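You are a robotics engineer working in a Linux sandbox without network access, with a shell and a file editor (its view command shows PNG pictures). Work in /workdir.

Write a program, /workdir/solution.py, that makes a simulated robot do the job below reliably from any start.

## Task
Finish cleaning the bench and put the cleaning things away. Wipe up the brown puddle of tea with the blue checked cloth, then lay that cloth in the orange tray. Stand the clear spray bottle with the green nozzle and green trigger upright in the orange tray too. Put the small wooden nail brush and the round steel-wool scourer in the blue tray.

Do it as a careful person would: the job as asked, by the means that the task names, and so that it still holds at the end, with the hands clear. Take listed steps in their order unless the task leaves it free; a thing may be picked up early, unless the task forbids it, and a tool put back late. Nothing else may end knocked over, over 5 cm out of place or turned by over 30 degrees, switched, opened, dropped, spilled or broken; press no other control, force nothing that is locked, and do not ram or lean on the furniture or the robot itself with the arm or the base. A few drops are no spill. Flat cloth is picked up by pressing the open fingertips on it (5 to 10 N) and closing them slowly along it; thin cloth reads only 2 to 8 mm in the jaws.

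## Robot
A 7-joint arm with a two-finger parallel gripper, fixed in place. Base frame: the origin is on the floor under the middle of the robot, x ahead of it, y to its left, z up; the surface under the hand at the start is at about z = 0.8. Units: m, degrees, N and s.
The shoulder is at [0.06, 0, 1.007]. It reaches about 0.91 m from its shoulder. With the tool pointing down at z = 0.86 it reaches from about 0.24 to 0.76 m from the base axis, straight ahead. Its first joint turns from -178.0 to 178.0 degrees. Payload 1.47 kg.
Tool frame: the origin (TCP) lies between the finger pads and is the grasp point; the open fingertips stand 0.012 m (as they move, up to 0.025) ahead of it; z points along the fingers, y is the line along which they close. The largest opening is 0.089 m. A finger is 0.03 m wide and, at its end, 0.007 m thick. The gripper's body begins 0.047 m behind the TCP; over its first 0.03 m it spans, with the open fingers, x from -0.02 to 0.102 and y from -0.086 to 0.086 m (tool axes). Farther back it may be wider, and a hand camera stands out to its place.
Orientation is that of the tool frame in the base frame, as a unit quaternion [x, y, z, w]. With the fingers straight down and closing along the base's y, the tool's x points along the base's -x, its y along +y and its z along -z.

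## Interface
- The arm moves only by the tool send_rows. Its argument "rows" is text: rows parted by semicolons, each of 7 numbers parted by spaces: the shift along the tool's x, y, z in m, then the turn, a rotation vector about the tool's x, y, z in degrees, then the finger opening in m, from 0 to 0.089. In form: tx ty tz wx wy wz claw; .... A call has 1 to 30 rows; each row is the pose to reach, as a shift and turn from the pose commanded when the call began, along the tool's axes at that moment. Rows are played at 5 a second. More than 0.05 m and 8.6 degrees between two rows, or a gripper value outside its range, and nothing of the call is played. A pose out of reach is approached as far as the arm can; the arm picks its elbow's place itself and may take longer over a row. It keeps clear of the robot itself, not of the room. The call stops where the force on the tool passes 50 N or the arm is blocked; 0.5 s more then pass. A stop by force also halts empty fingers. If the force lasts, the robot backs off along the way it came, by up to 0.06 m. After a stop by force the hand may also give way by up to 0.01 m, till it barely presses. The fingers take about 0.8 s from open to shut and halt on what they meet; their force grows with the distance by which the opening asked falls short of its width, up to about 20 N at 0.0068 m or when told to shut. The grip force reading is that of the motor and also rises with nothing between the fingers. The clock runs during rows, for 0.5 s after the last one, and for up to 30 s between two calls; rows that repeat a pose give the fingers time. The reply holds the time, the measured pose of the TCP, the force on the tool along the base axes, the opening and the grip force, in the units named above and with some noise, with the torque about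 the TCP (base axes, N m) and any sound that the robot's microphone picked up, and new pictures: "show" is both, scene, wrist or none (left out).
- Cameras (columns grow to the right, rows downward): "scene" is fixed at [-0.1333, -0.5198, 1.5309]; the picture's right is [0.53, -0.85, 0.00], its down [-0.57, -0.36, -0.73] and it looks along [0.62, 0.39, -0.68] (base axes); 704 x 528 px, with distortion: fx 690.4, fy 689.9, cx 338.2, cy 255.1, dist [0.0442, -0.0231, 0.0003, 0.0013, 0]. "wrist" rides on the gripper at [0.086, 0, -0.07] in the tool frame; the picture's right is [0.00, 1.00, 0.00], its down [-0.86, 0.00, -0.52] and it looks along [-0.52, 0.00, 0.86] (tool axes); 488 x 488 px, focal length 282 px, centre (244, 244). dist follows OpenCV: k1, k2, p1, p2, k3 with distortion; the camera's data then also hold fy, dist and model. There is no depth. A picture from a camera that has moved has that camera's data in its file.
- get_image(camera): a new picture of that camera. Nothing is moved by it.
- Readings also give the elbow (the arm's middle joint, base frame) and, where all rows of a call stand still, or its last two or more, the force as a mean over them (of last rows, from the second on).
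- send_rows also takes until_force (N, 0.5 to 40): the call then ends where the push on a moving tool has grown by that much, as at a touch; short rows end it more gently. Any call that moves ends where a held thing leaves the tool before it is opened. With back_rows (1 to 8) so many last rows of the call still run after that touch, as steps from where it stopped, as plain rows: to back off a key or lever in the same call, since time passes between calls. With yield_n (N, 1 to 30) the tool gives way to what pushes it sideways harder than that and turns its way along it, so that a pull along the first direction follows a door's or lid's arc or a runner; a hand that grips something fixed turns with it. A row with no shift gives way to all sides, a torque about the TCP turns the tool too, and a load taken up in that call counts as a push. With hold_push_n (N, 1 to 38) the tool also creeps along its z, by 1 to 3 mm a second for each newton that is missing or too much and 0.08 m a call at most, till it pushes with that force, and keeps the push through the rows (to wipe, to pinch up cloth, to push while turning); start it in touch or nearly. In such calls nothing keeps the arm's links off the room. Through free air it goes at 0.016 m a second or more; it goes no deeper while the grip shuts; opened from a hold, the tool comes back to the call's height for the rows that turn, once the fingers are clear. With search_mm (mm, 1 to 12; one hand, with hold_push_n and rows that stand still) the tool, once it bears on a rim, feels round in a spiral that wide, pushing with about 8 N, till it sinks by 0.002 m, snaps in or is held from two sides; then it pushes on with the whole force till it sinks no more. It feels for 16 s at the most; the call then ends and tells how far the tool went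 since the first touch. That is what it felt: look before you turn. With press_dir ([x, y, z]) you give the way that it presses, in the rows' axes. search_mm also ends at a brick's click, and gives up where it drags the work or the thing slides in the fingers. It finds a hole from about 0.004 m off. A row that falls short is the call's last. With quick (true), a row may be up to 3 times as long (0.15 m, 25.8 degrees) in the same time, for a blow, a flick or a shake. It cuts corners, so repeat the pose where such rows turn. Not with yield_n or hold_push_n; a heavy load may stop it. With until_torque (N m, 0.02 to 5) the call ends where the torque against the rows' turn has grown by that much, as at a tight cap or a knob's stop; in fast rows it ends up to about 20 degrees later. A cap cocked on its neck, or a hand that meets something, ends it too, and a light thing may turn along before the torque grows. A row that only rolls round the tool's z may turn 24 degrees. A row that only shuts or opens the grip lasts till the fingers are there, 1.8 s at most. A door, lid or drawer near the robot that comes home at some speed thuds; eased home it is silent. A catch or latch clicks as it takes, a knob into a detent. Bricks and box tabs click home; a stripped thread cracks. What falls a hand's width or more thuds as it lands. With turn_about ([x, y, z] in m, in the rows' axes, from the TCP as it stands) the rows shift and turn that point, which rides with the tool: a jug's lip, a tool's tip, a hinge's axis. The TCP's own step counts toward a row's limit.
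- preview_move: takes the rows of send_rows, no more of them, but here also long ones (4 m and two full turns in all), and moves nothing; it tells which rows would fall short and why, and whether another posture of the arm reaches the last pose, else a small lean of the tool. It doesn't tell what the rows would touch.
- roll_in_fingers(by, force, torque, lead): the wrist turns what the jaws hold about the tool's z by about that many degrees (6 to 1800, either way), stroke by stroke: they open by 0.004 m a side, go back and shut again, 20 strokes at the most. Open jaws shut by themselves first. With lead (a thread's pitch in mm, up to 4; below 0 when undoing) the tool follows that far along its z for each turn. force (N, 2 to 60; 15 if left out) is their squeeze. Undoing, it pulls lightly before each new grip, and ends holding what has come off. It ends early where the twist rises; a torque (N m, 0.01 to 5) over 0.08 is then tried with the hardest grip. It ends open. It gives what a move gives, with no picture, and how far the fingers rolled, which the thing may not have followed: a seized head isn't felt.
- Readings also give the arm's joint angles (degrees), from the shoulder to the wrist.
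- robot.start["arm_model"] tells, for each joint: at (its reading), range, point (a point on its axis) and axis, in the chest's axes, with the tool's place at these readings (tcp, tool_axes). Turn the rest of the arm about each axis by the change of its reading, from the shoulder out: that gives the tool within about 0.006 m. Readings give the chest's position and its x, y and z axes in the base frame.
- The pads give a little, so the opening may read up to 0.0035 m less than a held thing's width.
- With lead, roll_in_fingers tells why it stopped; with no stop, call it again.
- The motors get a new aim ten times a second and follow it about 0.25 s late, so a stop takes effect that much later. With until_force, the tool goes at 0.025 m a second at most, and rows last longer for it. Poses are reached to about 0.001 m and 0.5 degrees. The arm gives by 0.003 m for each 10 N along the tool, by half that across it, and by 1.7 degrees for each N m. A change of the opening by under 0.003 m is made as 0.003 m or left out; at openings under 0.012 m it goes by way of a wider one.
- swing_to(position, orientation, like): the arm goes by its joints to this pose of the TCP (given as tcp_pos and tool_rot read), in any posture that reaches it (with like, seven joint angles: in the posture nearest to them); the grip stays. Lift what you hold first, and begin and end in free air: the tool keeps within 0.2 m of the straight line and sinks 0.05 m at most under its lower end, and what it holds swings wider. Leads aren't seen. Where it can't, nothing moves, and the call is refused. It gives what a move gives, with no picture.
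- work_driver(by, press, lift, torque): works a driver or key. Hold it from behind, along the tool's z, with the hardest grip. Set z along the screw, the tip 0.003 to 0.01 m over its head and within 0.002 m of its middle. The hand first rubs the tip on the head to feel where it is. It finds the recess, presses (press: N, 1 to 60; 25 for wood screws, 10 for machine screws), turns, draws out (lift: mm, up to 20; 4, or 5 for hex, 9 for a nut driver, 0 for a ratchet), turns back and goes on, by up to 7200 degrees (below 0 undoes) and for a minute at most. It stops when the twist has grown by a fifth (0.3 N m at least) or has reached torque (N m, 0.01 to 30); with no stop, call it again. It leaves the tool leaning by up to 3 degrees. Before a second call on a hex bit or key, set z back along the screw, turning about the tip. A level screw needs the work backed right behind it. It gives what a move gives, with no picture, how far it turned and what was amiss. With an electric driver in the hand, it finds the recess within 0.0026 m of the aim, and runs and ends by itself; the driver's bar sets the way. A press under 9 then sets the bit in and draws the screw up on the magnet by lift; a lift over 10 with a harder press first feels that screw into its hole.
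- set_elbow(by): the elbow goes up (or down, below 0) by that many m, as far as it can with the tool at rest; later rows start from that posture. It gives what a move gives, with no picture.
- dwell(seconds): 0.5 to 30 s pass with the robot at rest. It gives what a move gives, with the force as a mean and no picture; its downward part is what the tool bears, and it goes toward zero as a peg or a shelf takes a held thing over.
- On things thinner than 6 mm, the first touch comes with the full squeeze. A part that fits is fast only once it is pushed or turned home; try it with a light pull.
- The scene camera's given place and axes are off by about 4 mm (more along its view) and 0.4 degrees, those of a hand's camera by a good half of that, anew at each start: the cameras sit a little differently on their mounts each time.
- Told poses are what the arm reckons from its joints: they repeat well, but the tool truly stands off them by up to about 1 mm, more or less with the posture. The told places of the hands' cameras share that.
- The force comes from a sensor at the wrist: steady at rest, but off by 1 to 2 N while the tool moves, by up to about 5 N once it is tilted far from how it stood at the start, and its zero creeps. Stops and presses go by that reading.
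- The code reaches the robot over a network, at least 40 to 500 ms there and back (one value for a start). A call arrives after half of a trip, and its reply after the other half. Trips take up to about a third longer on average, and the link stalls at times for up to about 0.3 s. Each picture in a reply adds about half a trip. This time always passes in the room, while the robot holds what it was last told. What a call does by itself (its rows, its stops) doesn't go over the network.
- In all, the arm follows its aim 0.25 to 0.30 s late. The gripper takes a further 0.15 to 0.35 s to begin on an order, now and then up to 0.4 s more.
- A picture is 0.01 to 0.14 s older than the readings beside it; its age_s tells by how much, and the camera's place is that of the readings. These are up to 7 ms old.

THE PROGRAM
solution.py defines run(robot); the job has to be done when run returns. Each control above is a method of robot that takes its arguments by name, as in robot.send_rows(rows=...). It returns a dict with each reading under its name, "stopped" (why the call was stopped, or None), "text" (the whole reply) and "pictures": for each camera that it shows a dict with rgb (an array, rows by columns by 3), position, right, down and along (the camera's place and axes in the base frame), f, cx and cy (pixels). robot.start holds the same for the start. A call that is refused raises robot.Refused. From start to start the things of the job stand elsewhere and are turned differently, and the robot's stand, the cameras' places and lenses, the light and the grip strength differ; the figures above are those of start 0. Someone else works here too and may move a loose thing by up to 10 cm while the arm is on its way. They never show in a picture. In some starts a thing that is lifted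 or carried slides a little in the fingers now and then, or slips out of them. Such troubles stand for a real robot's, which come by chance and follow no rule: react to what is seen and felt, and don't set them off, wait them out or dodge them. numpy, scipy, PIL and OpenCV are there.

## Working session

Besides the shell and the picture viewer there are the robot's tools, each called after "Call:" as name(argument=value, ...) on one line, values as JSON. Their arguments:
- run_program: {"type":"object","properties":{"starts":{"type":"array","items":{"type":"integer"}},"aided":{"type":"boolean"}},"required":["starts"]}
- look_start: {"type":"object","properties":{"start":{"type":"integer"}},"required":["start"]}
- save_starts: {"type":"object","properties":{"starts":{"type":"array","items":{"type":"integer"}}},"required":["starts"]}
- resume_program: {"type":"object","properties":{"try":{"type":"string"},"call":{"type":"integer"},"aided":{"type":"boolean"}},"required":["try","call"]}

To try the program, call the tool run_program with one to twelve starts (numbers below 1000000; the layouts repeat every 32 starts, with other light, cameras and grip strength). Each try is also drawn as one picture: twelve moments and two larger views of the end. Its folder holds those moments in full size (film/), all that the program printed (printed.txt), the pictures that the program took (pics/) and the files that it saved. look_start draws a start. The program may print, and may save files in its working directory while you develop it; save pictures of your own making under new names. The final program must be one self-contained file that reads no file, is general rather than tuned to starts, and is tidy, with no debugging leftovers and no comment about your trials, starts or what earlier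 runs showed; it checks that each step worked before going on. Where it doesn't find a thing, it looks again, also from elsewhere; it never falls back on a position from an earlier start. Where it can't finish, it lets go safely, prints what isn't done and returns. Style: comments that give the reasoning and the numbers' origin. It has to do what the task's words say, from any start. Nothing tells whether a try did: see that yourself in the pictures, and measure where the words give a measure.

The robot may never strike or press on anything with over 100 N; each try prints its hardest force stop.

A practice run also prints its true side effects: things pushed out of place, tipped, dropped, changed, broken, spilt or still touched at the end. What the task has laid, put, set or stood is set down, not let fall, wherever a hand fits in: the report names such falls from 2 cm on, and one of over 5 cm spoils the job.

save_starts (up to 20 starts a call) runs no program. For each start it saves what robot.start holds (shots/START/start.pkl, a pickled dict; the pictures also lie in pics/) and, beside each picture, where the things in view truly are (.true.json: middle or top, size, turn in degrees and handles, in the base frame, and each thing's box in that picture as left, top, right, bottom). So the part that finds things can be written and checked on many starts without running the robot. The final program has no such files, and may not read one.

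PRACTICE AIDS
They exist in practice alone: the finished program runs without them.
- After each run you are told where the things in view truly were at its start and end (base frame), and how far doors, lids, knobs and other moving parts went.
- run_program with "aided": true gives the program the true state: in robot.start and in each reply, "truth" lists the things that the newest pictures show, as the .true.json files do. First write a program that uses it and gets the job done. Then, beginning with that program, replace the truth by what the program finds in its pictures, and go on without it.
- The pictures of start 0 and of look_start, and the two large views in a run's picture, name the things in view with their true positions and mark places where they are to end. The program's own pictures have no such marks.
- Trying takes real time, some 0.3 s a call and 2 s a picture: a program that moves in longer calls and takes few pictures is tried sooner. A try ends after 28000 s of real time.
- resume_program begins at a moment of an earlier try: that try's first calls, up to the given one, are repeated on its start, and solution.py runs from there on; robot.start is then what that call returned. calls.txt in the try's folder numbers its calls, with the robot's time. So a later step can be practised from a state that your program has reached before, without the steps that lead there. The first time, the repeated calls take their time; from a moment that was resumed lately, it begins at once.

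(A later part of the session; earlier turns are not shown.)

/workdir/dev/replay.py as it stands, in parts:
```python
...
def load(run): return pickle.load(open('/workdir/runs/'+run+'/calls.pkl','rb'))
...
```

View /workdir/view/m1.png

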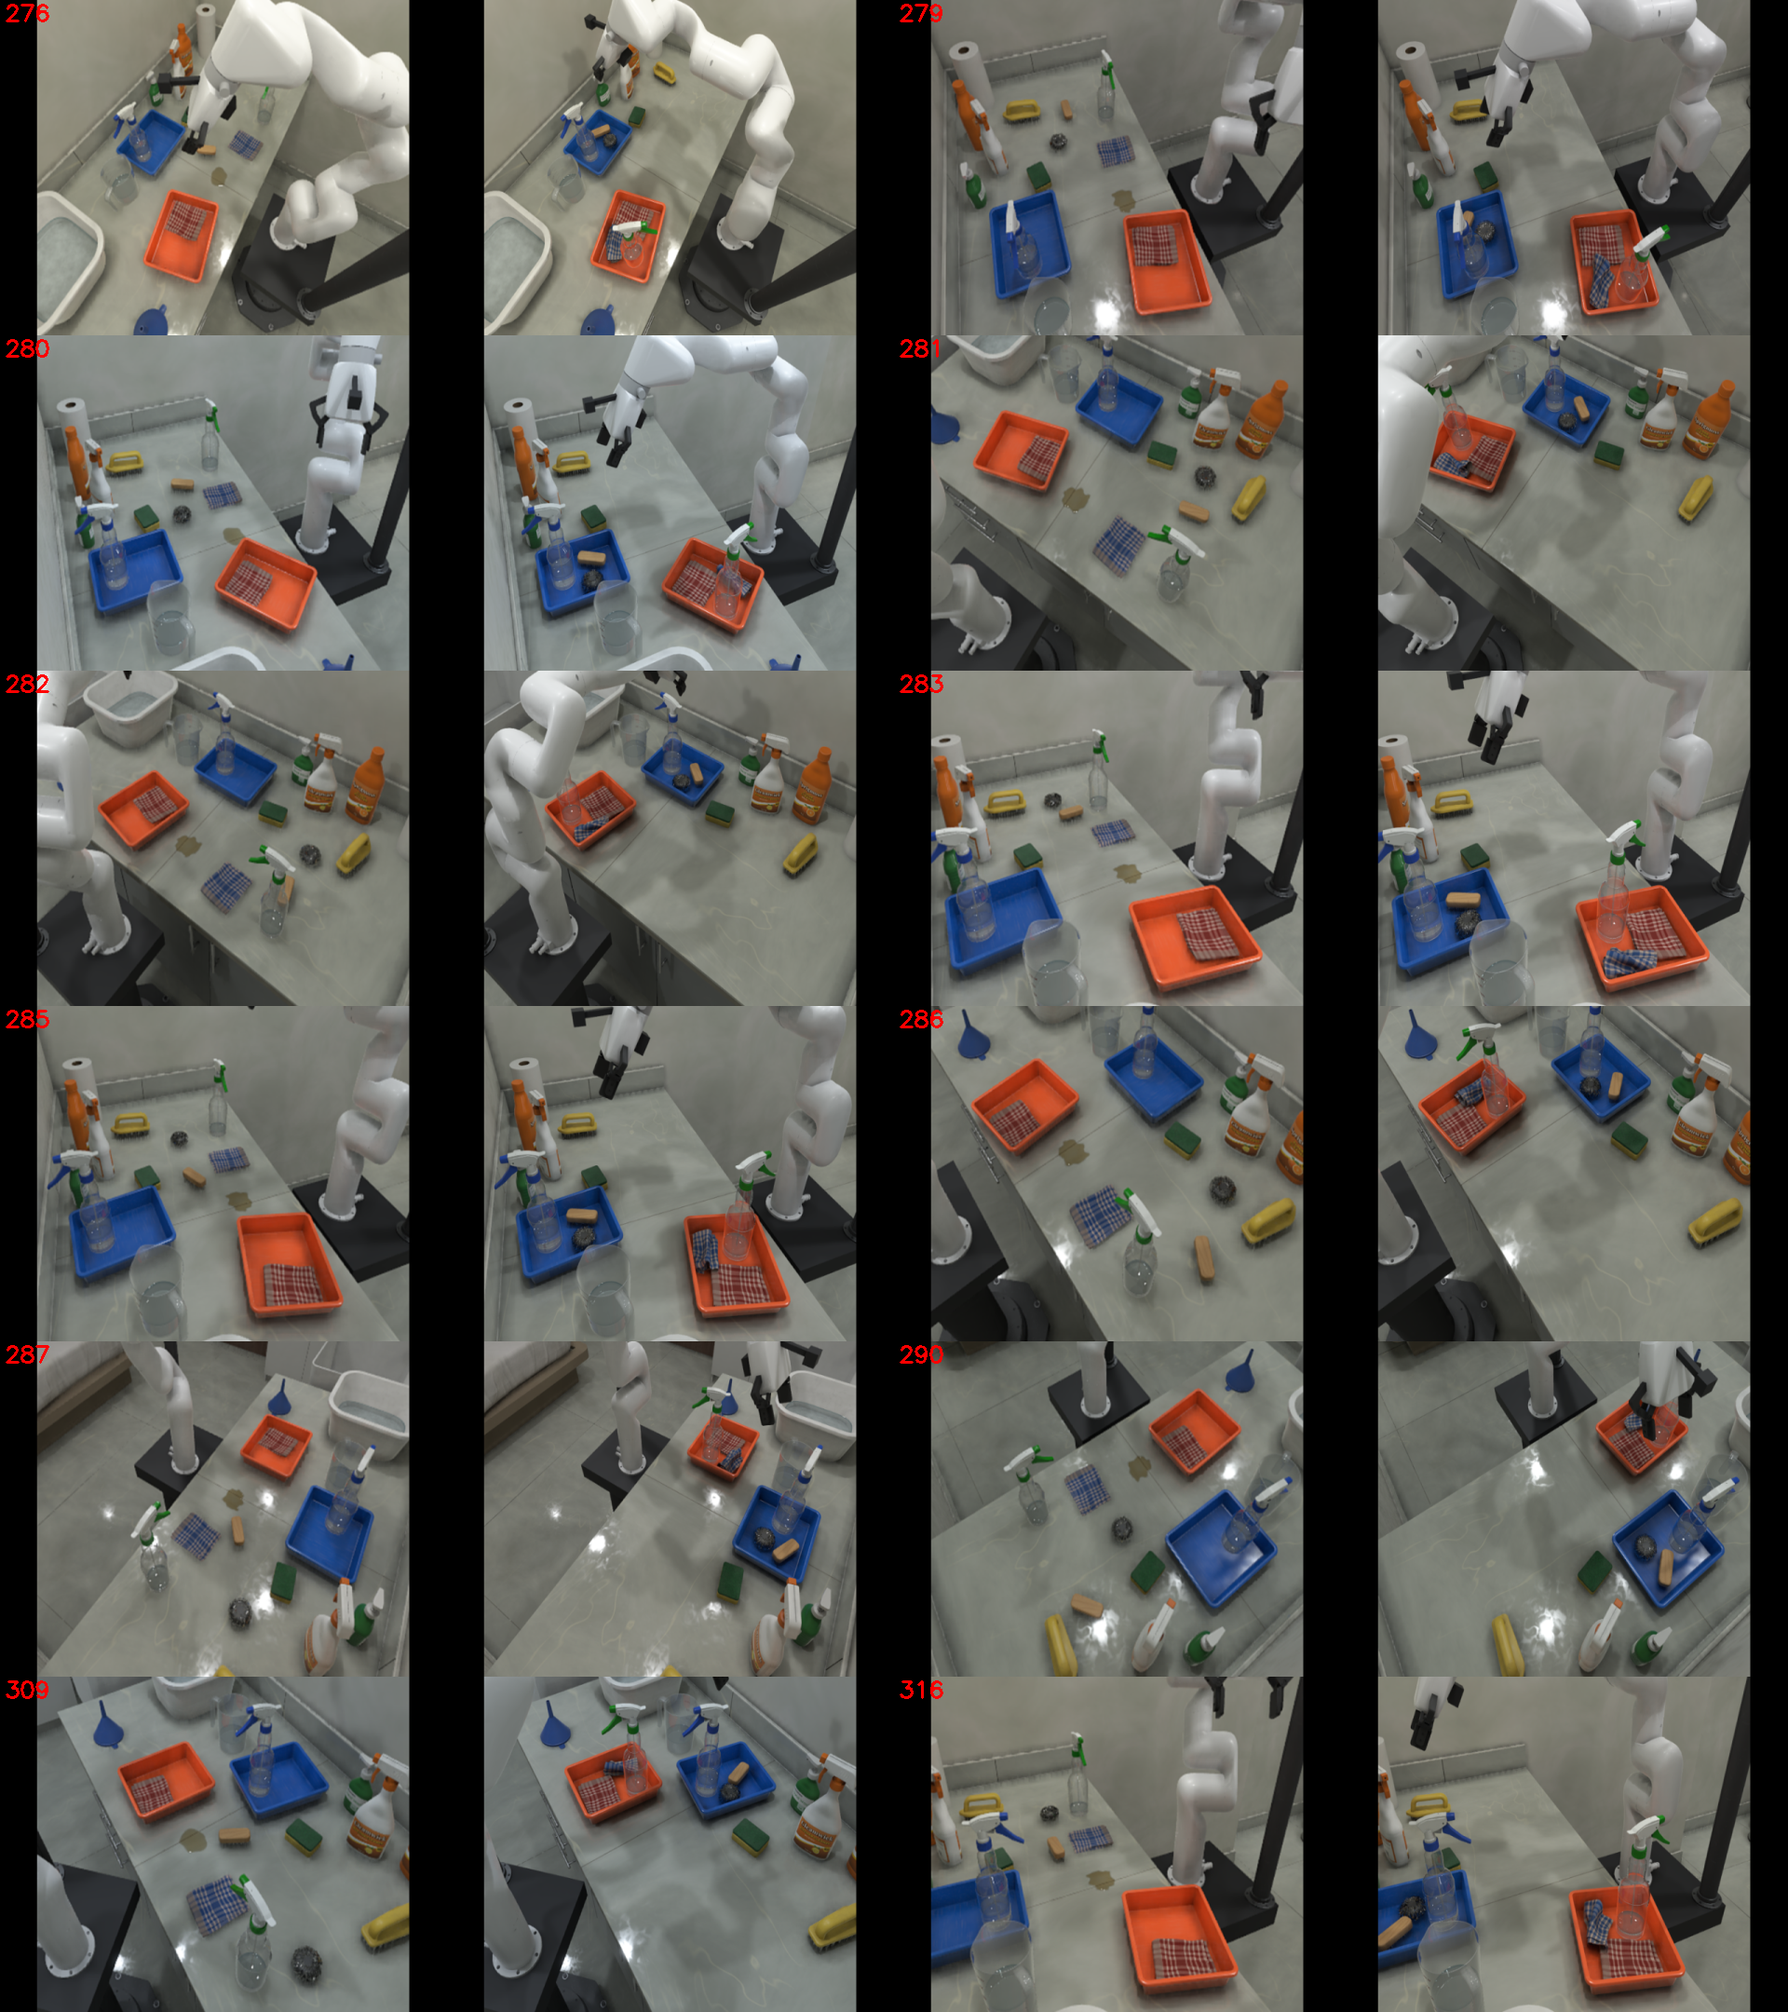

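```bash
cd /workdir && ls runs/040_start286/pics | tail -60; ls runs/040_start286/film; cat src/g_job.py
```

```text
202_wrist.json
202_wrist.png
207_wrist.json
207_wrist.png
209_wrist.json
209_wrist.png
226_wrist.json
226_wrist.png
229_wrist.json
229_wrist.png
232_wrist.json
232_wrist.png
236_wrist.json
236_wrist.png
239_wrist.json
239_wrist.png
242_wrist.json
242_wrist.png
248_wrist.json
248_wrist.png
251_wrist.json
251_wrist.png
255_wrist.json
255_wrist.png
258_wrist.json
258_wrist.png
262_wrist.json
262_wrist.png
265_wrist.json
265_wrist.png
268_wrist.json
268_wrist.png
274_wrist.json
274_wrist.png
284_wrist.json
284_wrist.png
287_wrist.json
287_wrist.png
290_wrist.json
290_wrist.png
293_wrist.json
293_wrist.png
296_wrist.json
296_wrist.png
300_wrist.json
300_wrist.png
303_wrist.json
303_wrist.png
308_wrist.json
308_wrist.png
318_wrist.json
318_wrist.png
321_wrist.json
321_wrist.png
324_wrist.json
324_wrist.png
327_wrist.json
327_wrist.png
330_wrist.json
330_wrist.png
00_0s.png
01_22s.png
02_45s.png
03_69s.png
04_103s.png
05_135s.png
06_185s.png
07_232s.png
08_298s.png
09_376s.png
10_467s.png
11_571s.png


# --------------------------------------------------------------------------------------- the job

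ATTEMPTS = 16             # at each step: a slip can cost four, as an upturned brush takes a fetch and two rolls
RETAKES = 3               # tries at taking up a thing that fell into its tray, before it is left there
ROLLS = 10                # tries at a quarter turn of a fallen brush, before it is put away as it lies
ROLL = 58.0               # as far as the hand can roll with the brush's edge, not a finger, on the bench
OVER_RIM = TRAY_RIM - TRAY_FLOOR + 0.012      # a load hovers this high over a tray's floor, plus its slide
BOTTLE_GRIP = 0.245       # height of the TCP over the bottle's foot: the pads cover the head, clear of the trigger
CLOTH_OPENING = 0.055     # gathers a fold in the cloth's middle and leaves the rest to hang
CLOTH_HELD = (0.0012, 0.03)       # empty jaws read under 0.001, and the fold 0.006 to 0.008


def poses_at(xy, z, yaw, lean=0.0, roll=0.0):
    """Poses from their parts, each of which is either one for all or one per pose."""
    return np.column_stack(np.broadcast_arrays(*np.asarray(xy).T, z, yaw, lean, roll))


def poses_from(xy, z, tools):
    angles = Rotation.from_matrix(tools * [1, -1, -1]).as_euler("ZYX", degrees=True) * [1, -1, 1]
    return poses_at(xy, z, *angles.T)


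def nearest(balls, spots):
    """For each of many sets of balls, how far each spot is from them, as seen from above."""
    apart = spatial.distance.cdist(balls[..., :2].reshape(-1, 2), spots)
    return apart.reshape(*balls.shape[:2], len(spots)).min(1)


def best_of(approaches, what):
    if not approaches or approaches[0].clearance < -0.006:       # the shapes' own margins allow that much
        raise NoRoom(f"there is no room for the hand to {what}")
    return approaches[0]


class Job:
    def __init__(self, robot):
        self.hand, self.room = Hand(robot), Room()
        self.planner = Planner(Arm(robot.start), self.hand, self.room)
        self.scout = Scout(robot.start, self.hand, self.room, self.planner)
        self.things = self.scout.things
        self.wiped = False        # whether the bench has been seen dry
        self.taken = None         # the name of the thing that is on its way, and the approach that took it
        self.dropped = {}         # things that left the jaws without being set down: tries left to retake each
        self.rolls = 0            # tries at righting the brush so far

    # ---- choosing grasps and places

    def balls(self, *openings):
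        """The hand at one or more openings, with whatever it holds."""
        load = [] if self.hand.load is None else [self.hand.load.envelope]
        return np.vstack([hand_balls(max(openings)), finger_balls(min(openings)), *load])

    def plan_pinch(self, cloth):
        """The jaws close across the cloth's narrow way, as near its middle as there is room."""
        def poses_of(samples):
            shift, turn = samples[:, :2] * np.abs(samples[:, :2]) * 0.04, samples[:, 3]
            yaw = cloth.yaw + 90 + 180 * np.round(samples[:, 2]) + turn
            return poses_at(cloth.xy + shift, BENCH + 0.026, yaw), (norm(shift) / 0.015) ** 2 + (turn / 40) ** 2

        balls = self.balls(CLOTH_OPENING, 0.0)
        return best_of(self.planner.approaches(poses_of, [-1, -1, 0, -60], [1, 1, 1, 60], balls, 0.1, 400),
                       "pinch the cloth")

    def plan_bottle_grasp(self, bottle):
        def poses_of(samples):
            yaw = bottle.yaw + 180 * np.round(samples[:, 0])
            return poses_at(bottle.xy, BENCH + BOTTLE_GRIP, yaw), np.abs(wrap(yaw - azimuth(bottle.xy))) / 180

        return best_of(self.planner.approaches(poses_of, [0], [1], self.balls(KINDS["bottle"].opening), 0.08, 30),
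                       "take the bottle")

    def plan_low_grasp(self, name, thing, lean):
        """A grasp from above on the brush or the scourer, leaning about as its place in the tray needs."""
        def poses_of(samples):
            along, turn, tilt, roll = samples.T
            yaw = thing.yaw + 180 * np.round(turn / 180) if name == "brush" else azimuth(thing.xy) + turn
            poses = poses_at(thing.xy + np.outer(along, spin(thing.yaw)[:2, 0]), 0.0, yaw, tilt, roll)
            poses[:, 2] = BENCH + 0.005 - lowest(finger_balls(0.04), poses)
            way = frames(poses)[..., 2]       # the middle of the pads goes to the thing's upper half
            poses[:, :2] -= way[:, :2] * ((BENCH + 0.021 - poses[:, 2]) / way[:, 2])[:, None]
            return poses, ((along / 0.025) ** 2 + ((tilt - lean) / 25) ** 2 + (roll / 9) ** 2
                           + (wrap(yaw - azimuth(thing.xy)) / 150) ** 2)

        reach = 0.022 if name == "brush" else 0.0
        return best_of(self.planner.approaches(poses_of, [-reach, -180, -30, -22], [reach, 180, 46, 22],
                                               self.balls(KINDS[name].opening, 0.04), 0.08), f"take the {name}")

    def plan_edge_grasp(self, brush):
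        """A grasp on no more than the top third of a fallen brush, so that it can be stood on a lower edge."""
        def poses_of(samples):
            along, turn, lean = samples.T
            yaw = brush.yaw + 180 * np.round(turn)
            poses = poses_at(brush.xy + np.outer(along, spin(brush.yaw)[:2, 0]), 0.0, yaw, lean)
            poses[:, :2] -= fingertip(0.035) * frames(poses)[:, :2, 2]
            poses[:, 2] = BENCH + 0.024 - lowest(finger_balls(0.035), poses)
            return poses, (along / 0.015) ** 2 + (lean / 15) ** 2 + (wrap(yaw - azimuth(brush.xy)) / 150) ** 2

        return best_of(self.planner.approaches(poses_of, [-0.015, 0, -20], [0.015, 1, 30],
                                               self.balls(KINDS["brush"].opening, 0.035), 0.07, 400), "take the brush")

    def plan_roll(self, roll):
        """A bare place in the middle of the bench for the brush just taken, rolled toward its bristles."""
        load, bristles = self.hand.load, spin(self.things["brush"].yaw)[:, 1] @ self.hand.tool
        along = np.cross(bristles, load.upward)
        lie = np.column_stack([along, bristles, load.upward])        # the brush's axes in the tool's

        def poses_of(samples):
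            direction, distance, turn = samples.T
            direction = self.scout.ahead + direction
            brush = spin(direction + turn) @ Rotation.from_euler("x", -roll, degrees=True).as_matrix()
            poses = poses_from(SHOULDER + distance[:, None] * spin(direction)[:, :2, 0], 0.0, brush @ lie.T)
            poses[:, 2] = BENCH + CARRY_HEIGHT - lowest(load.balls, poses)
            return poses, (norm(poses[:, :2] - self.hand.pose[:2]) / 0.3) ** 2

        return best_of(self.planner.approaches(poses_of, [-30, 0.36, -180], [20, 0.56, 180],
                                               self.balls(0.045, self.hand.gap) + [0, 0, 0, 0.02], 0.001),
                       "roll the brush")

    def plan_places(self, name, tray, load, release, spot_cost=None, free_lean=False):
        """Ways to set a load down in a tray, best first.

        `spot_cost` rates where its balls come to lie.  With `free_lean` the load is not yet in the
        jaws, and can still be taken at whatever lean suits its place.
        """
        tray = self.things[tray]
        hand, fingers = hand_balls(release), finger_balls(0.04 if free_lean else self.hand.gap)

        def poses_of(samples):
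            turn, lean, roll = samples[:, 2:].T
            poses = poses_at((0.0, 0.0), 0.0, azimuth(tray.xy) + turn, lean, roll)
            level = poses * [1, 1, 1, 1, 0, 0] if free_lean else poses
            poses[:, 2] = TRAY_FLOOR - np.minimum(lowest(load.balls, level), lowest(fingers, poses) - 0.002)
            spots = tray.place(np.pad(samples[:, :2], ((0, 0), (0, 1))))
            poses[:, :2] = (spots - frames(level) @ load.middle)[:, :2]
            tilt = np.degrees(np.arccos(np.clip((frames(level) @ load.upward)[:, 2], -1, 1)))
            cost = (tilt / (14 if name == "brush" else 22)) ** 2 + (turn / 200) ** 2
            if free_lean:
                cost += (lean / 35) ** 2 + (roll / 16) ** 2
            # Clear things such as the jug do not show in the map, so the hand's low parts stay over the tray.
            parts = carried(hand, poses)
            beyond = (box_distance(tray.local(parts), TRAY_OUTER) + hand[:, 3]) * (parts[..., 2] < BENCH + 0.17)
            cost += (2.5 * ramp(beyond.max(1), 0.0, 0.1)) ** 2
            return poses, cost + (spot_cost(carried(load.balls, poses), spots) if spot_cost else 0.0)

        play = 1.0 if name in ("brush", "scourer") else 0.0      # the bottle must stay upright, the cloth hangs
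        inner = TRAY_INNER - 0.02
        return self.planner.approaches(poses_of, [*-inner, -160, -15 * play, -25 * play],
                                       [*inner, 160, 46 * play, 25 * play],
                                       np.vstack([hand, fingers, load.envelope]), OVER_RIM + load.slide, 3000)

    def rehearse(self, name, spot_cost=None):
        """Ways to set the brush or the scourer in the blue tray, before it has been taken."""
        kind = KINDS[name]
        load = Load.grasped(kind.balls, Thing(np.zeros(2)), 0.0, np.array([0, 0, 0.03, 0, 0, 0]), kind.slide)
        return self.plan_places(name, "blue", load, kind.release, spot_cost, free_lean=True)

    def room_for_scourer(self):
        """A cost for the brush's places: that of the best place each leaves for the scourer and the fingers."""
        later = self.rehearse("scourer")[:200]
        poses, costs = np.array([way.pose for way in later]), np.array([way.cost for way in later])
        fingers = carried(np.array([(0, side * 0.052, 0.005) for side in (-1, 1)]), poses)[..., :2]

        def spot_cost(balls, _):
            clearance = np.min([nearest(balls, poses[:, :2]) - SCOURER_RADIUS - 0.003,
                                *(nearest(balls, fingers[:, side]) - 0.015 for side in (0, 1))], 0) - 0.009
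            return (costs + crowding(clearance) / 2).min(1)

        return lambda balls, spots: spot_cost(balls[:, ::2], spots)

    # ---- moving, taking and setting down

    def travel(self, approach):
        """Go to an approach's hover pose."""
        balls = self.balls(self.hand.gap, self.hand.gap if self.hand.load else self.hand.opening)
        path, clearance = self.planner.route(approach.hover, balls)
        here = self.planner.assess(self.hand.pose[None, None], balls, 1)[0].item()
        if clearance < min(here, approach.clearance, 0.0) - 0.004:
            raise Mishap("there is no clear way for the arm")
        self.hand.move(*path)

    def hover_over(self, name, thing, plan, opening):
        """Plan the way to a thing and go to its hover pose.  Returns the plan and a picture from there."""
        self.room.balls.pop(name, None)       # the thing itself is meant to be touched
        try:
            approach = plan(thing)
        finally:
            self.scout.note(name, thing)
        self.hand.opening = opening
        self.travel(approach)
        return approach, [self.hand.look()]

    def home_in(self, name, plan, opening, fallen=False):
        """Hover over a thing, correct the aim by a last look, and follow the thing if it has been moved."""
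        for _ in range(3):
            thing = self.scout.locate(name)
            if thing.fallen != fallen:
                break
            approach, view = self.hover_over(name, thing, plan, opening)
            if name == "cloth":               # large and soft, so it needs no fine aim
                seen = self.scout.find(name, view, thing.xy, 0.15)
                if seen is not None and norm(seen.xy - thing.xy) < 0.02:
                    return approach
                continue
            seen = self.scout.find(name, view, thing.xy, 0.02) if fallen else KINDS[name].near.confirm(view, thing)
            if seen is None or seen.fallen != fallen or norm(seen.xy - thing.xy) > (0.02 if fallen else 0.01):
                continue
            if fallen:                        # only from this near is it plain which side the bristles are on
                return self.hover_over(name, seen, plan, opening)[0]
            shift = np.append(seen.xy - thing.xy, 0.0)
            self.scout.note(name, Thing(seen.xy, thing.yaw))
            self.hand.move(shifted(approach.hover, shift))
            return replace(approach, pose=shifted(approach.pose, shift), hover=shifted(approach.hover, shift))
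        raise Mishap(f"the {name} does not stay put")

    def check_place(self, name):
        if not self.scout.is_in_place(name):
            raise Mishap(f"the {name}{' tray' * (name in TRAYS)} is no longer where it was")

    def check_hold(self, name, least, most):
        if not least < self.hand.gap < most:
            raise Mishap(f"the jaws do not hold the {name}")

    def take(self, name, plan, fallen=False):
        """Grasp a thing that lies as `plan` expects, upright or fallen, and lift it to carrying height."""
        kind = KINDS[name]
        approach = self.home_in(name, plan, kind.opening, fallen)
        if self.hand.feel(approach.pose, 3.0) and self.hand.pose[2] - approach.pose[2] > 0.006:
            self.hand.move(approach.hover)
            raise Mishap(f"the fingers met something on their way round the {name}")
        self.check_place(name)
        self.hand.grip(0.0, 8)
        self.check_hold(name, 0.015, kind.widest)
        self.hand.load = Load.grasped(kind.balls, self.things[name], BENCH, self.hand.pose, kind.slide)
        self.taken = name, approach
        del self.room.balls[name]
        way, width = approach.hover - approach.pose, self.hand.gap
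        self.hand.move(approach.pose + way * CARRY_HEIGHT / way[2], step=0.01)
        if abs(self.hand.gap - width) > 0.002:        # a slide brings another width between the jaws
            raise Mishap(f"the {name} slid in the jaws")

    def lower(self, approach):
        """Lower the load until something bears it.  Returns how far above its planned place that was."""
        up = (approach.hover - approach.pose) / (approach.hover - approach.pose)[2]
        if not self.hand.feel(approach.pose + (SLIDE + 0.01) * up, 2.0):
            self.hand.feel(approach.pose - 0.015 * up, 2.0, 0.003)
        return self.hand.pose[2] - approach.pose[2]

    def set_down(self, name, approaches):
        """Set the load on a tray's floor, let go, and back off the way the hand came.

        The plan's height is good to 0.005 m, and a flat cloth on the floor adds 0.007.  A touch that is
        early by no more than a slide in the jaws is the floor too, since rims and neighbours stand higher.
        Only the bottle might be on a fold of cloth, and topple: it must meet a second place just as early.
        """
        kind, touches = KINDS[name], []
        for _ in range(3):
            approach = best_of(approaches, f"put the {name} down")
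            self.travel(approach)
            self.check_place(kind.tray)
            early = self.lower(approach)
            level = name != "bottle" or any(abs(early - other) < 0.005 for other in touches)
            if early < 0.012 or (early < SLIDE + 0.008 and level):
                self.release(name, kind.release, approach.hover)
                return
            touches.append(early)
            self.hand.move(approach.hover, step=0.015)
            approaches = [other for other in approaches if norm(other.pose[:2] - approach.pose[:2]) > 0.015]
        raise Mishap(f"the {name} met something above the tray's floor")

    def release(self, name, opening, away, step=0.012):
        pose, load = self.hand.pose, self.hand.load
        self.things[name] = Thing(carried(load.middle[None], pose)[0, :2])
        if name in KINDS:
            self.room.balls[name] = np.column_stack([carried(load.balls, pose), load.balls[:, 3]])
        self.hand.grip(opening, 6)
        self.hand.load = self.taken = None
        self.dropped.pop(name, None)
        self.hand.move(away, step=step)

    # ---- the cloth

    def pinch_cloth(self):
        approach = self.home_in("cloth", self.plan_pinch, CLOTH_OPENING)
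        if not self.hand.feel(shifted(approach.pose, -0.012 * UP), 5.0):
            raise Mishap("the fingers found nothing to press on")
        self.check_place("cloth")
        self.hand.send([self.hand.pose] * 5, hold_push_n=7)         # the task gives 5 to 10 N
        self.hand.grip(0.0, 18, hold_push_n=7)
        pose = self.hand.pose
        self.hand.load = Load.grasped(BUNDLE_BALLS, Thing(pose[:2], pose[3]), pose[2] - BUNDLE_DROP, pose)
        self.taken = "cloth", approach
        self.hand.move(approach.hover, step=0.012)
        self.check_hold("cloth", *CLOTH_HELD)

    def wipe(self, patch):
        """Press the cloth on a patch of tea and rub in a spiral, out to its edge and back."""
        middle = (patch.min(0) + patch.max(0)) / 2
        size = float(np.clip(norm(patch - middle).max() - 0.015, 0.012, 0.035))      # the bundle spreads by 0.03

        def poses_of(samples):
            yaw = azimuth(middle) + samples[:, 0]
            return poses_at(middle, BENCH + BUNDLE_DROP, yaw), (wrap(yaw - self.hand.pose[3]) / 200) ** 2

        approach = self.planner.approaches(poses_of, [-160], [160], self.balls(0.0) + [0, 0, 0, size], 0.03, 90)[0]
        size += np.clip(approach.clearance - DOUBT, 0.0, 0.012)      # it also trails behind: go wider if there is room
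        self.travel(approach)
        if not self.hand.feel(shifted(approach.pose, -0.06 * UP), 4.0):
            raise Mishap("the cloth did not meet the bench")
        for turns in np.split(np.linspace(0, 4, 85)[1:], 3):         # one turn out, two round, one in; three calls
            reach = size * np.minimum(1.0, np.minimum(turns, 4 - turns))
            poses = np.tile(self.hand.pose, (len(turns), 1))
            poses[:, :2] = middle + reach[:, None] * spin(360 * turns)[:, :2, 0]
            if self.hand.send(poses, hold_push_n=6):
                raise Mishap(self.hand.reading["stopped"])
        self.hand.move(approach.hover, step=0.015)
        self.check_hold("cloth", *CLOTH_HELD)

    def look_past_cloth(self):
        """The tea that is left, as seen with the cloth in the jaws from just in front of the puddle."""
        def poses_of(samples):
            yaw = azimuth(self.scout.spill) + samples[:, 0]
            return (poses_at(self.scout.spill - 0.13 * spin(yaw)[:, :2, 0], BENCH + 0.13, yaw, 22.0),
                    (wrap(yaw - self.hand.pose[3]) / 120) ** 2)

        self.travel(self.planner.approaches(poses_of, [-160], [160], self.balls(0.0), 0.001, 90)[0])
        return self.scout.tea_left([self.hand.look()])

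    def lay_cloth(self, clear_of_cloths):
        """Lay the cloth beside the one that is in the orange tray, leaving room for the bottle."""
        tray = self.things["orange"]
        spots = tray.place(grid((0, 0), 0.075, 0.005).reshape(-1, 3))
        room = np.minimum(clear_of_cloths(spots), -box_distance(tray.local(spots), TRAY_INNER))
        spots, room = spots[room > 0.03, :2], room[room > 0.03]

        def spot_cost(balls, _):
            left = np.minimum(nearest(balls[:, ::2], spots) - 0.03, room).max(1, initial=0.0)
            return (4 * tightness(left - BOTTLE_RADIUS, 0.01)
                    + 0.5 * tightness(clear_of_cloths(balls).min(1) - 0.02, 0.015))

        approach = best_of(self.plan_places("cloth", "orange", self.hand.load, 0.03, spot_cost), "lay the cloth")
        self.travel(approach)
        self.check_place("orange")
        self.hand.feel(shifted(approach.pose, -0.05 * UP), 2.0)      # until the fingers press it on the floor
        self.release("cloth", 0.03, approach.hover)

    # ---- the steps: each returns True once a fresh look shows it done, and else does the next thing needed

    def is_put_away(self, name, tray):
        """What has fallen into its tray by itself is taken up once more, to be set down properly."""
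        thing, tries = self.scout.locate(name), self.dropped.get(name, 0)
        self.dropped[name] = max(tries - 1, 0)
        return self.scout.in_tray(name, tray) and not tries and not (thing.fallen and self.rolls < ROLLS)

    def clean_up(self):
        scout = self.scout
        if scout.spill is None:
            scout.survey()
            if scout.spill is None:
                raise Lost("the puddle is nowhere to be seen")
        tea = [] if self.wiped else scout.tea_left([scout.look_from(overview(scout.spill, a)) for a in (10, -10)])
        if self.is_put_away("cloth", "orange") and not tea:
            self.wiped = True
            return True
        clear_of_cloths = scout.free_floor()
        self.pinch_cloth()
        tea = tea or self.look_past_cloth()       # the cloth may have been lying on some
        for _ in range(4):
            if tea:
                self.wipe(tea[0])
                tea = self.look_past_cloth()
        self.lay_cloth(clear_of_cloths)
        return False

    def stand_bottle(self):
        if self.is_put_away("bottle", "orange"):
            return True
        clear_of_cloths = self.scout.free_floor()
        self.take("bottle", self.plan_bottle_grasp)
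        # The bottle should stand off the lane to the blue tray, which the arm has yet to use.
        lane = Thing(SHOULDER, azimuth(self.things.get("blue", self.things["orange"]).xy))

        def spot_cost(balls, spots):
            sideways = np.abs(lane.local(balls)[..., 1]).min(1)
            return 3 * tightness(clear_of_cloths(spots) - BOTTLE_RADIUS, 0.008) + 0.5 * tightness(sideways - 0.1, 0.05)

        places = self.plan_places("bottle", "orange", self.hand.load, KINDS["bottle"].release, spot_cost)
        self.set_down("bottle", places)
        return False

    def rest_brush(self, roll):
        """Carry the brush to the middle of the bench, roll it by so many degrees and lower it till it touches."""
        approach = self.plan_roll(roll)
        self.travel(approach)
        if not self.hand.feel(shifted(approach.pose, -0.035 * UP), 2.0, 0.0015):
            raise Mishap("the brush did not meet the bench")

    def fetch_brush(self):
        """Bring a fallen brush in, as it lies: far out or in a corner, only a leaning hand can take it."""
        self.take("brush", lambda thing: self.plan_low_grasp("brush", thing, 0.0), fallen=True)
        self.rest_brush(0.0)
        self.release("brush", KINDS["brush"].release, shifted(self.hand.pose, 0.05 * UP))

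    def roll_brush(self):
        """Give a fallen brush a quarter turn: from its back onto its side, or from its side onto its bristles.

        The hand stands it on a long edge, past the balance, and draws off level: rising, it would
        take the brush along, wedged between the fingers.
        """
        hand = self.hand
        self.rolls += 1
        try:
            self.take("brush", self.plan_edge_grasp, fallen=True)
        except NoRoom:
            self.fetch_brush()
            return
        self.rest_brush(ROLL)
        pose, width = hand.pose, hand.gap
        away = -hand.tool[:, 2] * [1, 1, 0] / norm(hand.tool[:2, 2])
        self.release("brush", width + 0.007, shifted(pose, 0.045 * away), 0.003)
        hand.move(shifted(hand.pose, 0.03 * UP))
        hand.grip(0.06, 3)

    def put_away(self, name):
        if self.is_put_away(name, "blue"):
            return True
        fallen = name in self.things and self.things[name].fallen
        if fallen and self.rolls < ROLLS:
            self.roll_brush()
            return False
        if fallen:
            print("The nail brush could not be righted, and is put away as it lies.")
        self.scout.note_blue_bottle(self.scout.look_into("blue", 8))
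        self.room.balls.pop(name, None)       # it will not be in its own way
        spot_cost = self.room_for_scourer() if name == "brush" and not self.scout.in_tray("scourer", "blue") else None
        lean = self.rehearse(name, spot_cost)[0].pose[4]
        self.take(name, lambda thing: self.plan_low_grasp(name, thing, lean), fallen)
        self.set_down(name, self.plan_places(name, "blue", self.hand.load, KINDS[name].release, spot_cost))
        return False

    # ---- putting it together

    def let_go(self):
        """Put what the jaws still hold back where it came from, or else right here, and free the hand."""
        hand = self.hand
        if self.taken is not None:
            name, origin = self.taken
            if hand.load is not None and hand.gap > CLOTH_HELD[0]:
                hand.load.slide += SLIDE          # what went wrong may have been a first slide
                if norm(hand.pose[:2] - origin.pose[:2]) > 0.01:
                    with contextlib.suppress(Mishap):
                        self.travel(origin)
                with contextlib.suppress(Mishap):
                    hand.feel(np.array([*hand.pose[:2], BENCH, *hand.pose[3:]]), 2.0)
            if hand.load is None:
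                self.dropped[name] = RETAKES
            self.scout.note(name, Thing(hand.pose[:2], hand.pose[3]))
        hand.load = self.taken = None
        if hand.pose[2] < HIGH - 0.01:
            with contextlib.suppress(Mishap):
                if hand.opening == 0:
                    hand.grip(min(OPEN, hand.gap + 0.035), 5)
                hand.move(shifted(hand.pose, -0.06 * hand.tool[:, 2]), step=0.015)

    def attempt(self, what, step):
        """Work at a step until it is seen to be done.  Returns whether it was."""
        searches = 0
        for _ in range(ATTEMPTS):
            try:
                if step():
                    return True
            except Mishap as mishap:
                print(f"While trying to {what}: {mishap}")
                self.let_go()
                searches += isinstance(mishap, Lost)
                if searches == 2:
                    break
        return False

    def do(self):
        steps = {"wipe up the tea and lay the cloth in the orange tray": self.clean_up,
                 "stand the bottle in the orange tray": self.stand_bottle,
                 "put the nail brush in the blue tray": lambda: self.put_away("brush"),
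                 "put the scourer in the blue tray": lambda: self.put_away("scourer")}
        for _ in range(2):        # the second round makes sure that no step has undone an earlier one
            undone = [what for what, step in steps.items() if not self.attempt(what, step)]
        with contextlib.suppress(Mishap):
            self.scout.rise()
        print("Not done: " + "; ".join(undone) if undone else "All done.")


def run(robot):
    Job(robot).do()
```

```bash
cd /workdir && python - <<'E'
import json,glob,cv2,numpy as np
fs=sorted(glob.glob('runs/040_start286/pics/*_wrist.png'))
tiles=[]
for f in fs:
    n=int(f.split('/')[-1][:3])
    if n<226: continue
    j=json.load(open(f[:-4]+'.json'))
    print(n,{k:(np.round(v,3).tolist() if isinstance(v,list) else v) for k,v in j.items() if k in('position','along','time')})
    im=cv2.resize(cv2.imread(f),(360,360)); cv2.putText(im,str(n),(5,22),0,0.8,(0,0,255),2); tiles.append(im)
while len(tiles)%5: tiles.append(tiles[0]*0)
cv2.imwrite('view/m2.png',np.vstack([np.hstack(tiles[i:i+5]) for i in range(0,len(tiles),5)]))
E
cat dev/resume.py; cat dev/build.sh; cat src/d_move.py
```

```text
226 {'position': [0.536, -0.168, 1.324], 'along': [-0.021, 0.001, -1.0]}
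229 {'position': [0.694, -0.082, 1.324], 'along': [-0.018, 0.008, -1.0]}
232 {'position': [0.692, 0.098, 1.324], 'along': [-0.02, -0.003, -1.0]}
236 {'position': [0.534, -0.156, 1.324], 'along': [-0.018, 0.007, -1.0]}
239 {'position': [0.622, -0.193, 1.002], 'along': [-0.253, 0.118, -0.96]}
242 {'position': [0.634, -0.194, 0.922], 'along': [-0.25, 0.114, -0.962]}
248 {'position': [0.533, -0.156, 1.324], 'along': [-0.021, 0.002, -1.0]}
251 {'position': [0.532, -0.092, 1.324], 'along': [-0.015, 0.007, -1.0]}
255 {'position': [0.694, -0.082, 1.323], 'along': [-0.024, 0.003, -1.0]}
258 {'position': [0.691, 0.098, 1.325], 'along': [-0.022, -0.008, -1.0]}
262 {'position': [0.532, -0.092, 1.325], 'along': [-0.021, 0.004, -1.0]}
265 {'position': [0.629, -0.12, 1.0], 'along': [-0.268, 0.116, -0.956]}
268 {'position': [0.638, -0.125, 0.92], 'along': [-0.268, 0.118, -0.956]}
274 {'position': [0.85, -0.015, 1.035], 'along': [-0.103, -0.182, -0.978]}
284 {'position': [0.697, -0.04, 1.324], 'along': [-0.021, 0.002, -1.0]}
287 {'position': [0.61, -0.324, 1.325], 'along': [-0.018, 0.012, -1.0]}
290 {'position': [0.693, -0.084, 1.325], 'along': [-0.019, 0.002, -1.0]}
293 {'position': [0.691, 0.096, 1.324], 'along': [-0.021, -0.0, -1.0]}
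296 {'position': [0.61, -0.324, 1.322], 'along': [-0.018, 0.018, -1.0]}
300 {'position': [0.758, -0.42, 1.006], 'along': [-0.168, 0.149, -0.974]}
303 {'position': [0.763, -0.421, 0.925], 'along': [-0.168, 0.149, -0.974]}
308 {'position': [0.819, -0.01, 1.012], 'along': [-0.349, 0.054, -0.936]}
318 {'position': [0.698, 0.002, 1.324], 'along': [-0.022, 0.002, -1.0]}
321 {'position': [0.404, 0.196, 1.324], 'along': [-0.018, -0.008, -1.0]}
324 {'position': [0.429, 0.112, 1.324], 'along': [-0.017, -0.005, -1.0]}
327 {'position': [0.697, -0.039, 1.324], 'along': [-0.02, 0.003, -1.0]}
330 {'position': [0.698, 0.002, 1.324], 'along': [-0.02, 0.003, -1.0]}
# resume.py RUN 'python code run with job' : writes dev/x_resume.py and builds
import sys,pickle,os,numpy as np
f='runs/'+sys.argv[1]+'/calls.pkl'
s=pickle.load(open(f,'rb'))[0][2] if os.path.exists(f) else pickle.load(open('shots/'+sys.argv[1].split('start')[1]+'/start.pkl','rb'))
L=lambda v:np.asarray(v).tolist()
body='\n'.join('    '+l for l in sys.argv[2].split('\n'))
open('dev/x_resume.py','w').write('''
_AM=%r
_SC=%r
def run(robot):
    robot.start=dict(robot.start); robot.start['arm_model']=_AM; robot.start['pictures']={'scene':_SC}
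    job=Job(robot); hand=job.hand; scout=job.scout; hand.opening=min(hand.gap,OPEN)
%s
'''%({k:L(v) for k,v in s['arm_model'].items()},{k:L(s['pictures']['scene'][k]) for k in('position','along')},body))
os.system('dev/build.sh dev/x_resume.py')
#!/bin/bash
cd /workdir
cat src/a_head.py src/b_see.py src/c_room.py src/d_move.py src/e_plan.py src/f_job.py src/g_job.py > dev/see.py
if [ "$1" = final ]; then cp dev/see.py solution.py; else cat dev/see.py dev/hook.py $1 dev/wrap.py > solution.py; fi
python -c "import solution"


# ---------------------------------------------------------------------------------------- moving
# A pose is (x, y, z, yaw, lean, roll) of the TCP.  With all three angles at zero the fingers point
# down and the camera's side of the hand faces +x; lean tips the fingers toward the camera's side.

def frames(poses):
    """The tool's axes, as the columns of a matrix, at each pose."""
    poses = np.asarray(poses, float)
    turns = Rotation.from_euler("ZYX", poses[..., 3:].reshape(-1, 3) * [1, -1, 1], degrees=True)
    return turns.as_matrix().reshape(*poses.shape[:-1], 3, 3) * [1, -1, -1]


def shifted(poses, shift):
    """Poses moved without being turned."""
    return poses + np.concatenate([shift, np.zeros_like(shift)], -1)


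def carried(points, poses):
    """Points given in the tool's axes, in the base frame at each pose."""
    return points[:, :3] @ np.swapaxes(frames(poses), -1, -2) + np.asarray(poses)[..., None, :3]


def lowest(balls, poses):
    """The height of the lowest point of balls that ride on the tool."""
    return (carried(balls, poses)[..., 2] - balls[:, 3]).min(-1)


def span(moves):
    """The length of moves, a turn counting as the arc that the camera on its stalk sweeps."""
    return norm(moves[..., :3]) + np.radians(norm(moves[..., 3:])) * 0.12


def finger_balls(gap):
    tip = fingertip(gap)
    return np.array([(x, side * (gap / 2 + y), tip - back, size) for side in (-1, 1)
                     for y, back, size, xs in ((0.0035, 0.005, 0.005, (-0.0105, -0.0035, 0.0035, 0.0105)),
                                               (0.007, 0.017, 0.008, (-0.008, 0.008)),
                                               (0.007, 0.031, 0.008, (-0.008, 0.008))) for x in xs])


def hand_balls(gap):
    """The whole hand, measured from pictures; all but the fingers has 0.005 m added for safety."""
    knuckle = np.array([0, gap / 2 + 0.009, fingertip(gap) - 0.046, 0.012])
    corner = np.array([0, 0.04 + 0.38 * gap, -0.044 - 0.27 * gap, 0.011])
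    root = np.array([0, 0.035, -0.09, 0.011])
    links = [ball * [1, side, 1, 1] for side in (-1, 1)
             for ball in (knuckle, (knuckle + corner) / 2, corner, (corner + root) / 2)]
    body = [(0, y, z, size) for z, size, ys in ((-0.072, 0.028, (-0.025, 0, 0.025)), (-0.1, 0.034, (-0.018, 0.018)),
                                                (-0.13, 0.038, (-0.014, 0.014))) for y in ys]
    flange = [(0, 0, z, 0.041) for z in (-0.165, -0.205, -0.245)] + [(0, -0.05, -0.165, 0.011)]
    camera = [(0.093, 0, -0.082, 0.02), (0.065, 0, -0.1, 0.014), (-0.042, 0, -0.09, 0.02), (-0.042, 0, -0.108, 0.02)]
    return np.vstack([finger_balls(gap), np.array(links + body + flange + camera) + [0, 0, 0, 0.005]])


@dataclass
class Load:
    """A thing in the jaws: its balls, its middle and its upward axis, all in the tool's axes."""
    balls: np.ndarray
    middle: np.ndarray
    upward: np.ndarray
    slide: float              # how much lower it may come to hang without that being known

    @property
    def envelope(self):
        """Its balls, and the lowest of them once more where a slide would leave them."""
        height = self.balls[:, :3] @ self.upward
        bottom = self.balls[height < height.min() + 0.005]
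        return np.vstack([self.balls, bottom - np.append(self.slide * self.upward, 0.0)])

    @classmethod
    def grasped(cls, balls, thing, foot, pose, slide=SLIDE):
        tool = frames(pose)
        inside = (thing.place(balls[:, :3], foot) - pose[:3]) @ tool
        middle = (thing.place([0, 0, balls[:, 2].mean()], foot) - pose[:3]) @ tool
        return cls(np.column_stack([inside, balls[:, 3]]), middle, tool[2], slide)


class Arm:
    """The arm's kinematics, for many postures at once.  Joint angles are in radians here."""

    # Radii of the balls in `links`, from pictures of the arm, with 0.01 m added for the posture's doubt.
    RADII = np.array([0.042, 0.042, 0.043, 0.043, 0.045, 0.047, 0.05, 0.05, 0.055, 0.06, 0.06, 0.06]) + 0.01

    def __init__(self, start):
        model, chest = start["arm_model"], np.array(start["chest axes"])
        self.points = np.array(model["point"]) @ chest + start["chest position"]
        self.axes = np.array(model["axis"]) @ chest
        self.axes /= norm(self.axes)[:, None]
        self.tcp = np.array(model["tcp"]) @ chest + start["chest position"]
        self.tool = (np.array(model["tool_axes"]) @ chest).T
        self.angles, self.limits = np.radians(model["at"]), np.radians(model["range"])

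    def forward(self, joints):
        """A point on each joint's axis, each axis, the TCP and the tool's axes."""
        turn, shift = np.tile(np.eye(3), (len(joints), 1, 1)), np.zeros((len(joints), 3))
        points, axes = [], []
        for point, axis, angle in zip(self.points, self.axes, (joints - self.angles).T[..., None, None]):
            points.append(turn @ point + shift)
            axes.append(turn @ axis)
            cross = np.cross(np.eye(3), axis)
            turn = turn @ (np.eye(3) + np.sin(angle) * cross + (1 - np.cos(angle)) * (cross @ cross))
            shift = points[-1] - turn @ point
        return np.stack(points, 1), np.stack(axes, 1), turn @ self.tcp + shift, turn @ self.tool

    def follow(self, joints, paths):
        """The postures along paths, with the least joint motion, as the arm's own controller takes them."""
        joints = np.tile(joints, (len(paths), 1))
        postures = []
        for goal, goal_tool in zip(paths[..., :3].swapaxes(0, 1), frames(paths).swapaxes(0, 1)):
            for _ in range(2):
                points, axes, tcp, tool = self.forward(joints)
                jacobian = np.concatenate([np.cross(axes, tcp[:, None] - points), axes], 2)
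                error = np.concatenate([goal - tcp, np.cross(tool, goal_tool, axis=1).sum(2) / 2], 1)
                damped = jacobian.swapaxes(1, 2) @ jacobian + 1e-4 * np.eye(6)
                step = (jacobian @ np.linalg.solve(damped, error[..., None]))[..., 0]
                joints = joints + step / np.maximum(1.0, np.abs(step).max(1, keepdims=True) / 0.5)
            postures.append(joints)
        return np.stack(postures, 1)

    def links(self, joints, goals):
        """Ball centres along the arm, and each posture's strain: 0 when easy, 1 or more when barred."""
        points, axes, tcp, tool = self.forward(joints)
        shoulder, elbow, wrist = points[:, 1], points[:, 3], points[:, 5]
        across, along, aside = axes[:, 3], axes[:, 4], -axes[:, 5]        # the forearm's end lies to one side
        centres = [(wrist + tcp - 0.245 * tool[..., 2]) / 2, wrist, wrist + 0.05 * aside,
                   wrist - 0.05 * along + 0.045 * aside, wrist - 0.1 * along + 0.02 * aside,
                   wrist - 0.15 * along, wrist - 0.2 * along, wrist - 0.25 * along,
                   (wrist - 0.22 * along + elbow) / 2, elbow + 0.045 * across, elbow - 0.045 * across,
                   0.7 * elbow + 0.3 * shoulder - 0.04 * across]
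        spare = np.minimum(joints - self.limits[:, 0], self.limits[:, 1] - joints).min(1)
        strain = np.max([ramp(norm(tcp - goals[:, :3]), 0.001, 0.1) * 30,        # falls short
                         ramp(norm(wrist - shoulder), 0.62, 0.65) * 1.25,        # straight at 0.649 m
                         ramp(-np.degrees(joints[:, 5]), -25.0, 10.0) * 2,       # a straight wrist spins
                         ramp(-np.degrees(spare), -15.0, 9.0) * 2,               # a joint's end stop
                         ramp(-radius(goals), -0.25, -0.13) * 2], 0)             # the robot's own column
        return np.stack(centres, 1), strain


def optimise(cost, low, high, count, given=()):
    """Sample a box, then ever closer round the best samples.  Returns the best samples, best first.

    Only the best of each cell in a grid over the first three axes stays in the race.  That keeps
    second-best regions alive, to be refined and offered too.
    """
    random = np.random.default_rng(0)
    low, high = np.array(low, float), np.array(high, float)
    samples, costs = np.empty((0, len(low))), np.empty(0)
    fresh = np.vstack([*given, random.uniform(low, high, (count, len(low)))])
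    for spread in np.geomspace(0.25, 0.015, 12):
        batches = np.array_split(fresh, math.ceil(len(fresh) / 250))        # small ones, to spare the memory
        samples, costs = np.vstack([samples, fresh]), np.concatenate([costs, *map(cost, batches)])
        order = np.argsort(costs)
        cells = np.floor((samples[order] - low) / (high - low + 1e-9) * 12)[:, :3]
        order = order[np.sort(np.unique(cells, axis=0, return_index=True)[1])]
        samples, costs = samples[order], costs[order]
        parents = samples[(len(samples) * random.random(count // 3) ** 4).astype(int)]      # mostly the better ones
        steps = random.normal(0, spread, parents.shape) * random.random((len(parents), 1))
        fresh = np.clip(parents + steps * (high - low), low, high)
    return samples


def resample(corners, count):
    """Evenly spaced poses along a chain of straight moves, without the first."""
    along = np.concatenate([[0.0], np.cumsum(span(np.diff(corners, axis=0)) + 1e-9)])
    marks = np.linspace(0, along[-1], count + 1)[1:]
    return np.column_stack([np.interp(marks, along, column) for column in corners.T])


class Hand:
    """The real arm: sends poses as rows, and keeps the latest reading and what the jaws hold."""

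    def __init__(self, robot):
        self.robot, self.reading = robot, robot.start
        self.opening, self.load = OPEN, None
        self.bench_colour = None

    @property
    def tool(self):
        return Rotation.from_quat(self.reading["tool_rot"]).as_matrix()

    @property
    def pose(self):
        angles = Rotation.from_matrix(self.tool * [1, -1, -1]).as_euler("ZYX", degrees=True)
        return self.unwound(np.array([*self.reading["tcp_pos"], *(angles * [1, -1, 1])]))

    @property
    def joints(self):
        return np.radians(self.reading["joint angles"])

    @property
    def gap(self):
        return self.reading["finger_gap"]

    @staticmethod
    def unwound(poses):
        """The yaw is counted from "camera outward", so that no turn runs into the last joint's stop."""
        poses = np.array(poses, float)
        poses[..., 3] = azimuth(poses) + wrap(poses[..., 3] - azimuth(poses))
        return poses

    def ask(self, control, **arguments):
        """Call one of the robot's controls.  A refusal is a mishap like any other."""
        try:
            return control(**arguments)
        except self.robot.Refused as refusal:
            raise Mishap(f"the robot refused: {refusal}") from refusal

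    def encode(self, poses, openings):
        """Poses as the text of rows: shifts and turns from here, in the tool's axes."""
        shifts = (np.array(poses)[:, :3] - self.reading["tcp_pos"]) @ self.tool
        turns = Rotation.from_matrix(self.tool.T @ frames(poses)).as_rotvec(degrees=True)
        for last, turn in zip(turns, turns[1:]):
            if norm(turn - last) > 180:           # past a half turn, go on round instead of flipping over
                turn *= 1 - 360 / norm(turn)
        return "; ".join(" ".join(f"{value:.5f}" for value in row)
                         for row in np.column_stack([shifts, turns, openings]))

    def can_follow(self, path):
        """The robot's own verdict on a path.  Unlike the model of the arm, it knows the robot's stand."""
        path = path[(len(path) + 1) % 2::2]       # every other pose, to fit in one call
        verdict = self.ask(self.robot.preview_move, rows=self.encode(path, [self.opening] * len(path)))
        return "would fall short" not in verdict["text"]

    def send(self, poses, openings=None, **options):
        """Play poses as one call.  Returns why it was stopped, if it was."""
        openings = [self.opening] * len(poses) if openings is None else openings
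        self.reading = self.ask(self.robot.send_rows, rows=self.encode(poses, openings), **options)
        self.opening = float(openings[-1])
        if "left the tool" in (self.reading["stopped"] or ""):
            self.load = None
        return self.reading["stopped"]

    def rows(self, corners, step):
        """Rows from here through some poses, at most `step` m and 6 degrees apart."""
        rows = [self.pose]
        for corner in corners:
            move = np.array(corner, float) - rows[-1]
            move[3] = move[3] if abs(wrap(move[3])) > 30 else wrap(move[3])
            count = max(1, math.ceil(norm(move[:3]) / step), math.ceil(np.abs(move[3:]).sum() / 6))
            rows += list(rows[-1] + move * np.arange(1, count + 1)[:, None] / count)
        return rows[1:]

    def move(self, *corners, step=0.04, slack=0.01):
        """Go through free air.  The last row is repeated, so that the arm is at rest for a picture."""
        rows = self.rows(corners, step)
        rows.append(rows[-1])
        for first in range(0, len(rows), 28):
            if self.send(rows[first:first + 28]):
                raise Mishap(self.reading["stopped"])
        if norm(self.pose[:3] - rows[-1][:3]) > slack:
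            raise Mishap("the arm fell short of its pose")

    def feel(self, goal, force, step=0.005):
        """Go slowly toward a pose.  Returns whether something was touched on the way."""
        rows = self.rows([goal], step)
        for first in range(0, len(rows), 30):
            stopped = self.send(rows[first:first + 30], until_force=force)
            if stopped and "force" not in stopped:
                raise Mishap(stopped)
            if stopped:
                return True
        return False

    def grip(self, opening, rows, **options):
        """Work the jaws evenly over so many rows, and give them three more to arrive."""
        openings = [*np.linspace(min(self.gap, OPEN), opening, rows + 1)[1:], *[opening] * 3]
        return self.send([self.pose] * len(openings), openings, **options)

    def swing(self, pose):
        """Go by the joints, high above everything, into the posture with the elbow straight up."""
        like = [float(azimuth(pose)), -10.0, 0.0, 85.0, 0.0, 75.0, float(azimuth(pose) - pose[3])]
        with contextlib.suppress(Mishap):    # rows reach the same pose, in a less tidy posture
            self.reading = self.ask(self.robot.swing_to, position=[float(v) for v in pose[:3]], like=like,
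                                    orientation=Rotation.from_matrix(frames(pose)).as_quat().tolist())
        self.move(pose, slack=math.inf)      # a picture carries its camera's place, so near enough will do

    def look(self):
        picture = self.robot.get_image(camera="wrist")["pictures"]["wrist"]
        view = View(picture, self.pose[:3], self.tool, self.gap, self.load, self.bench_colour)
        self.bench_colour = view.bench
        return view
```

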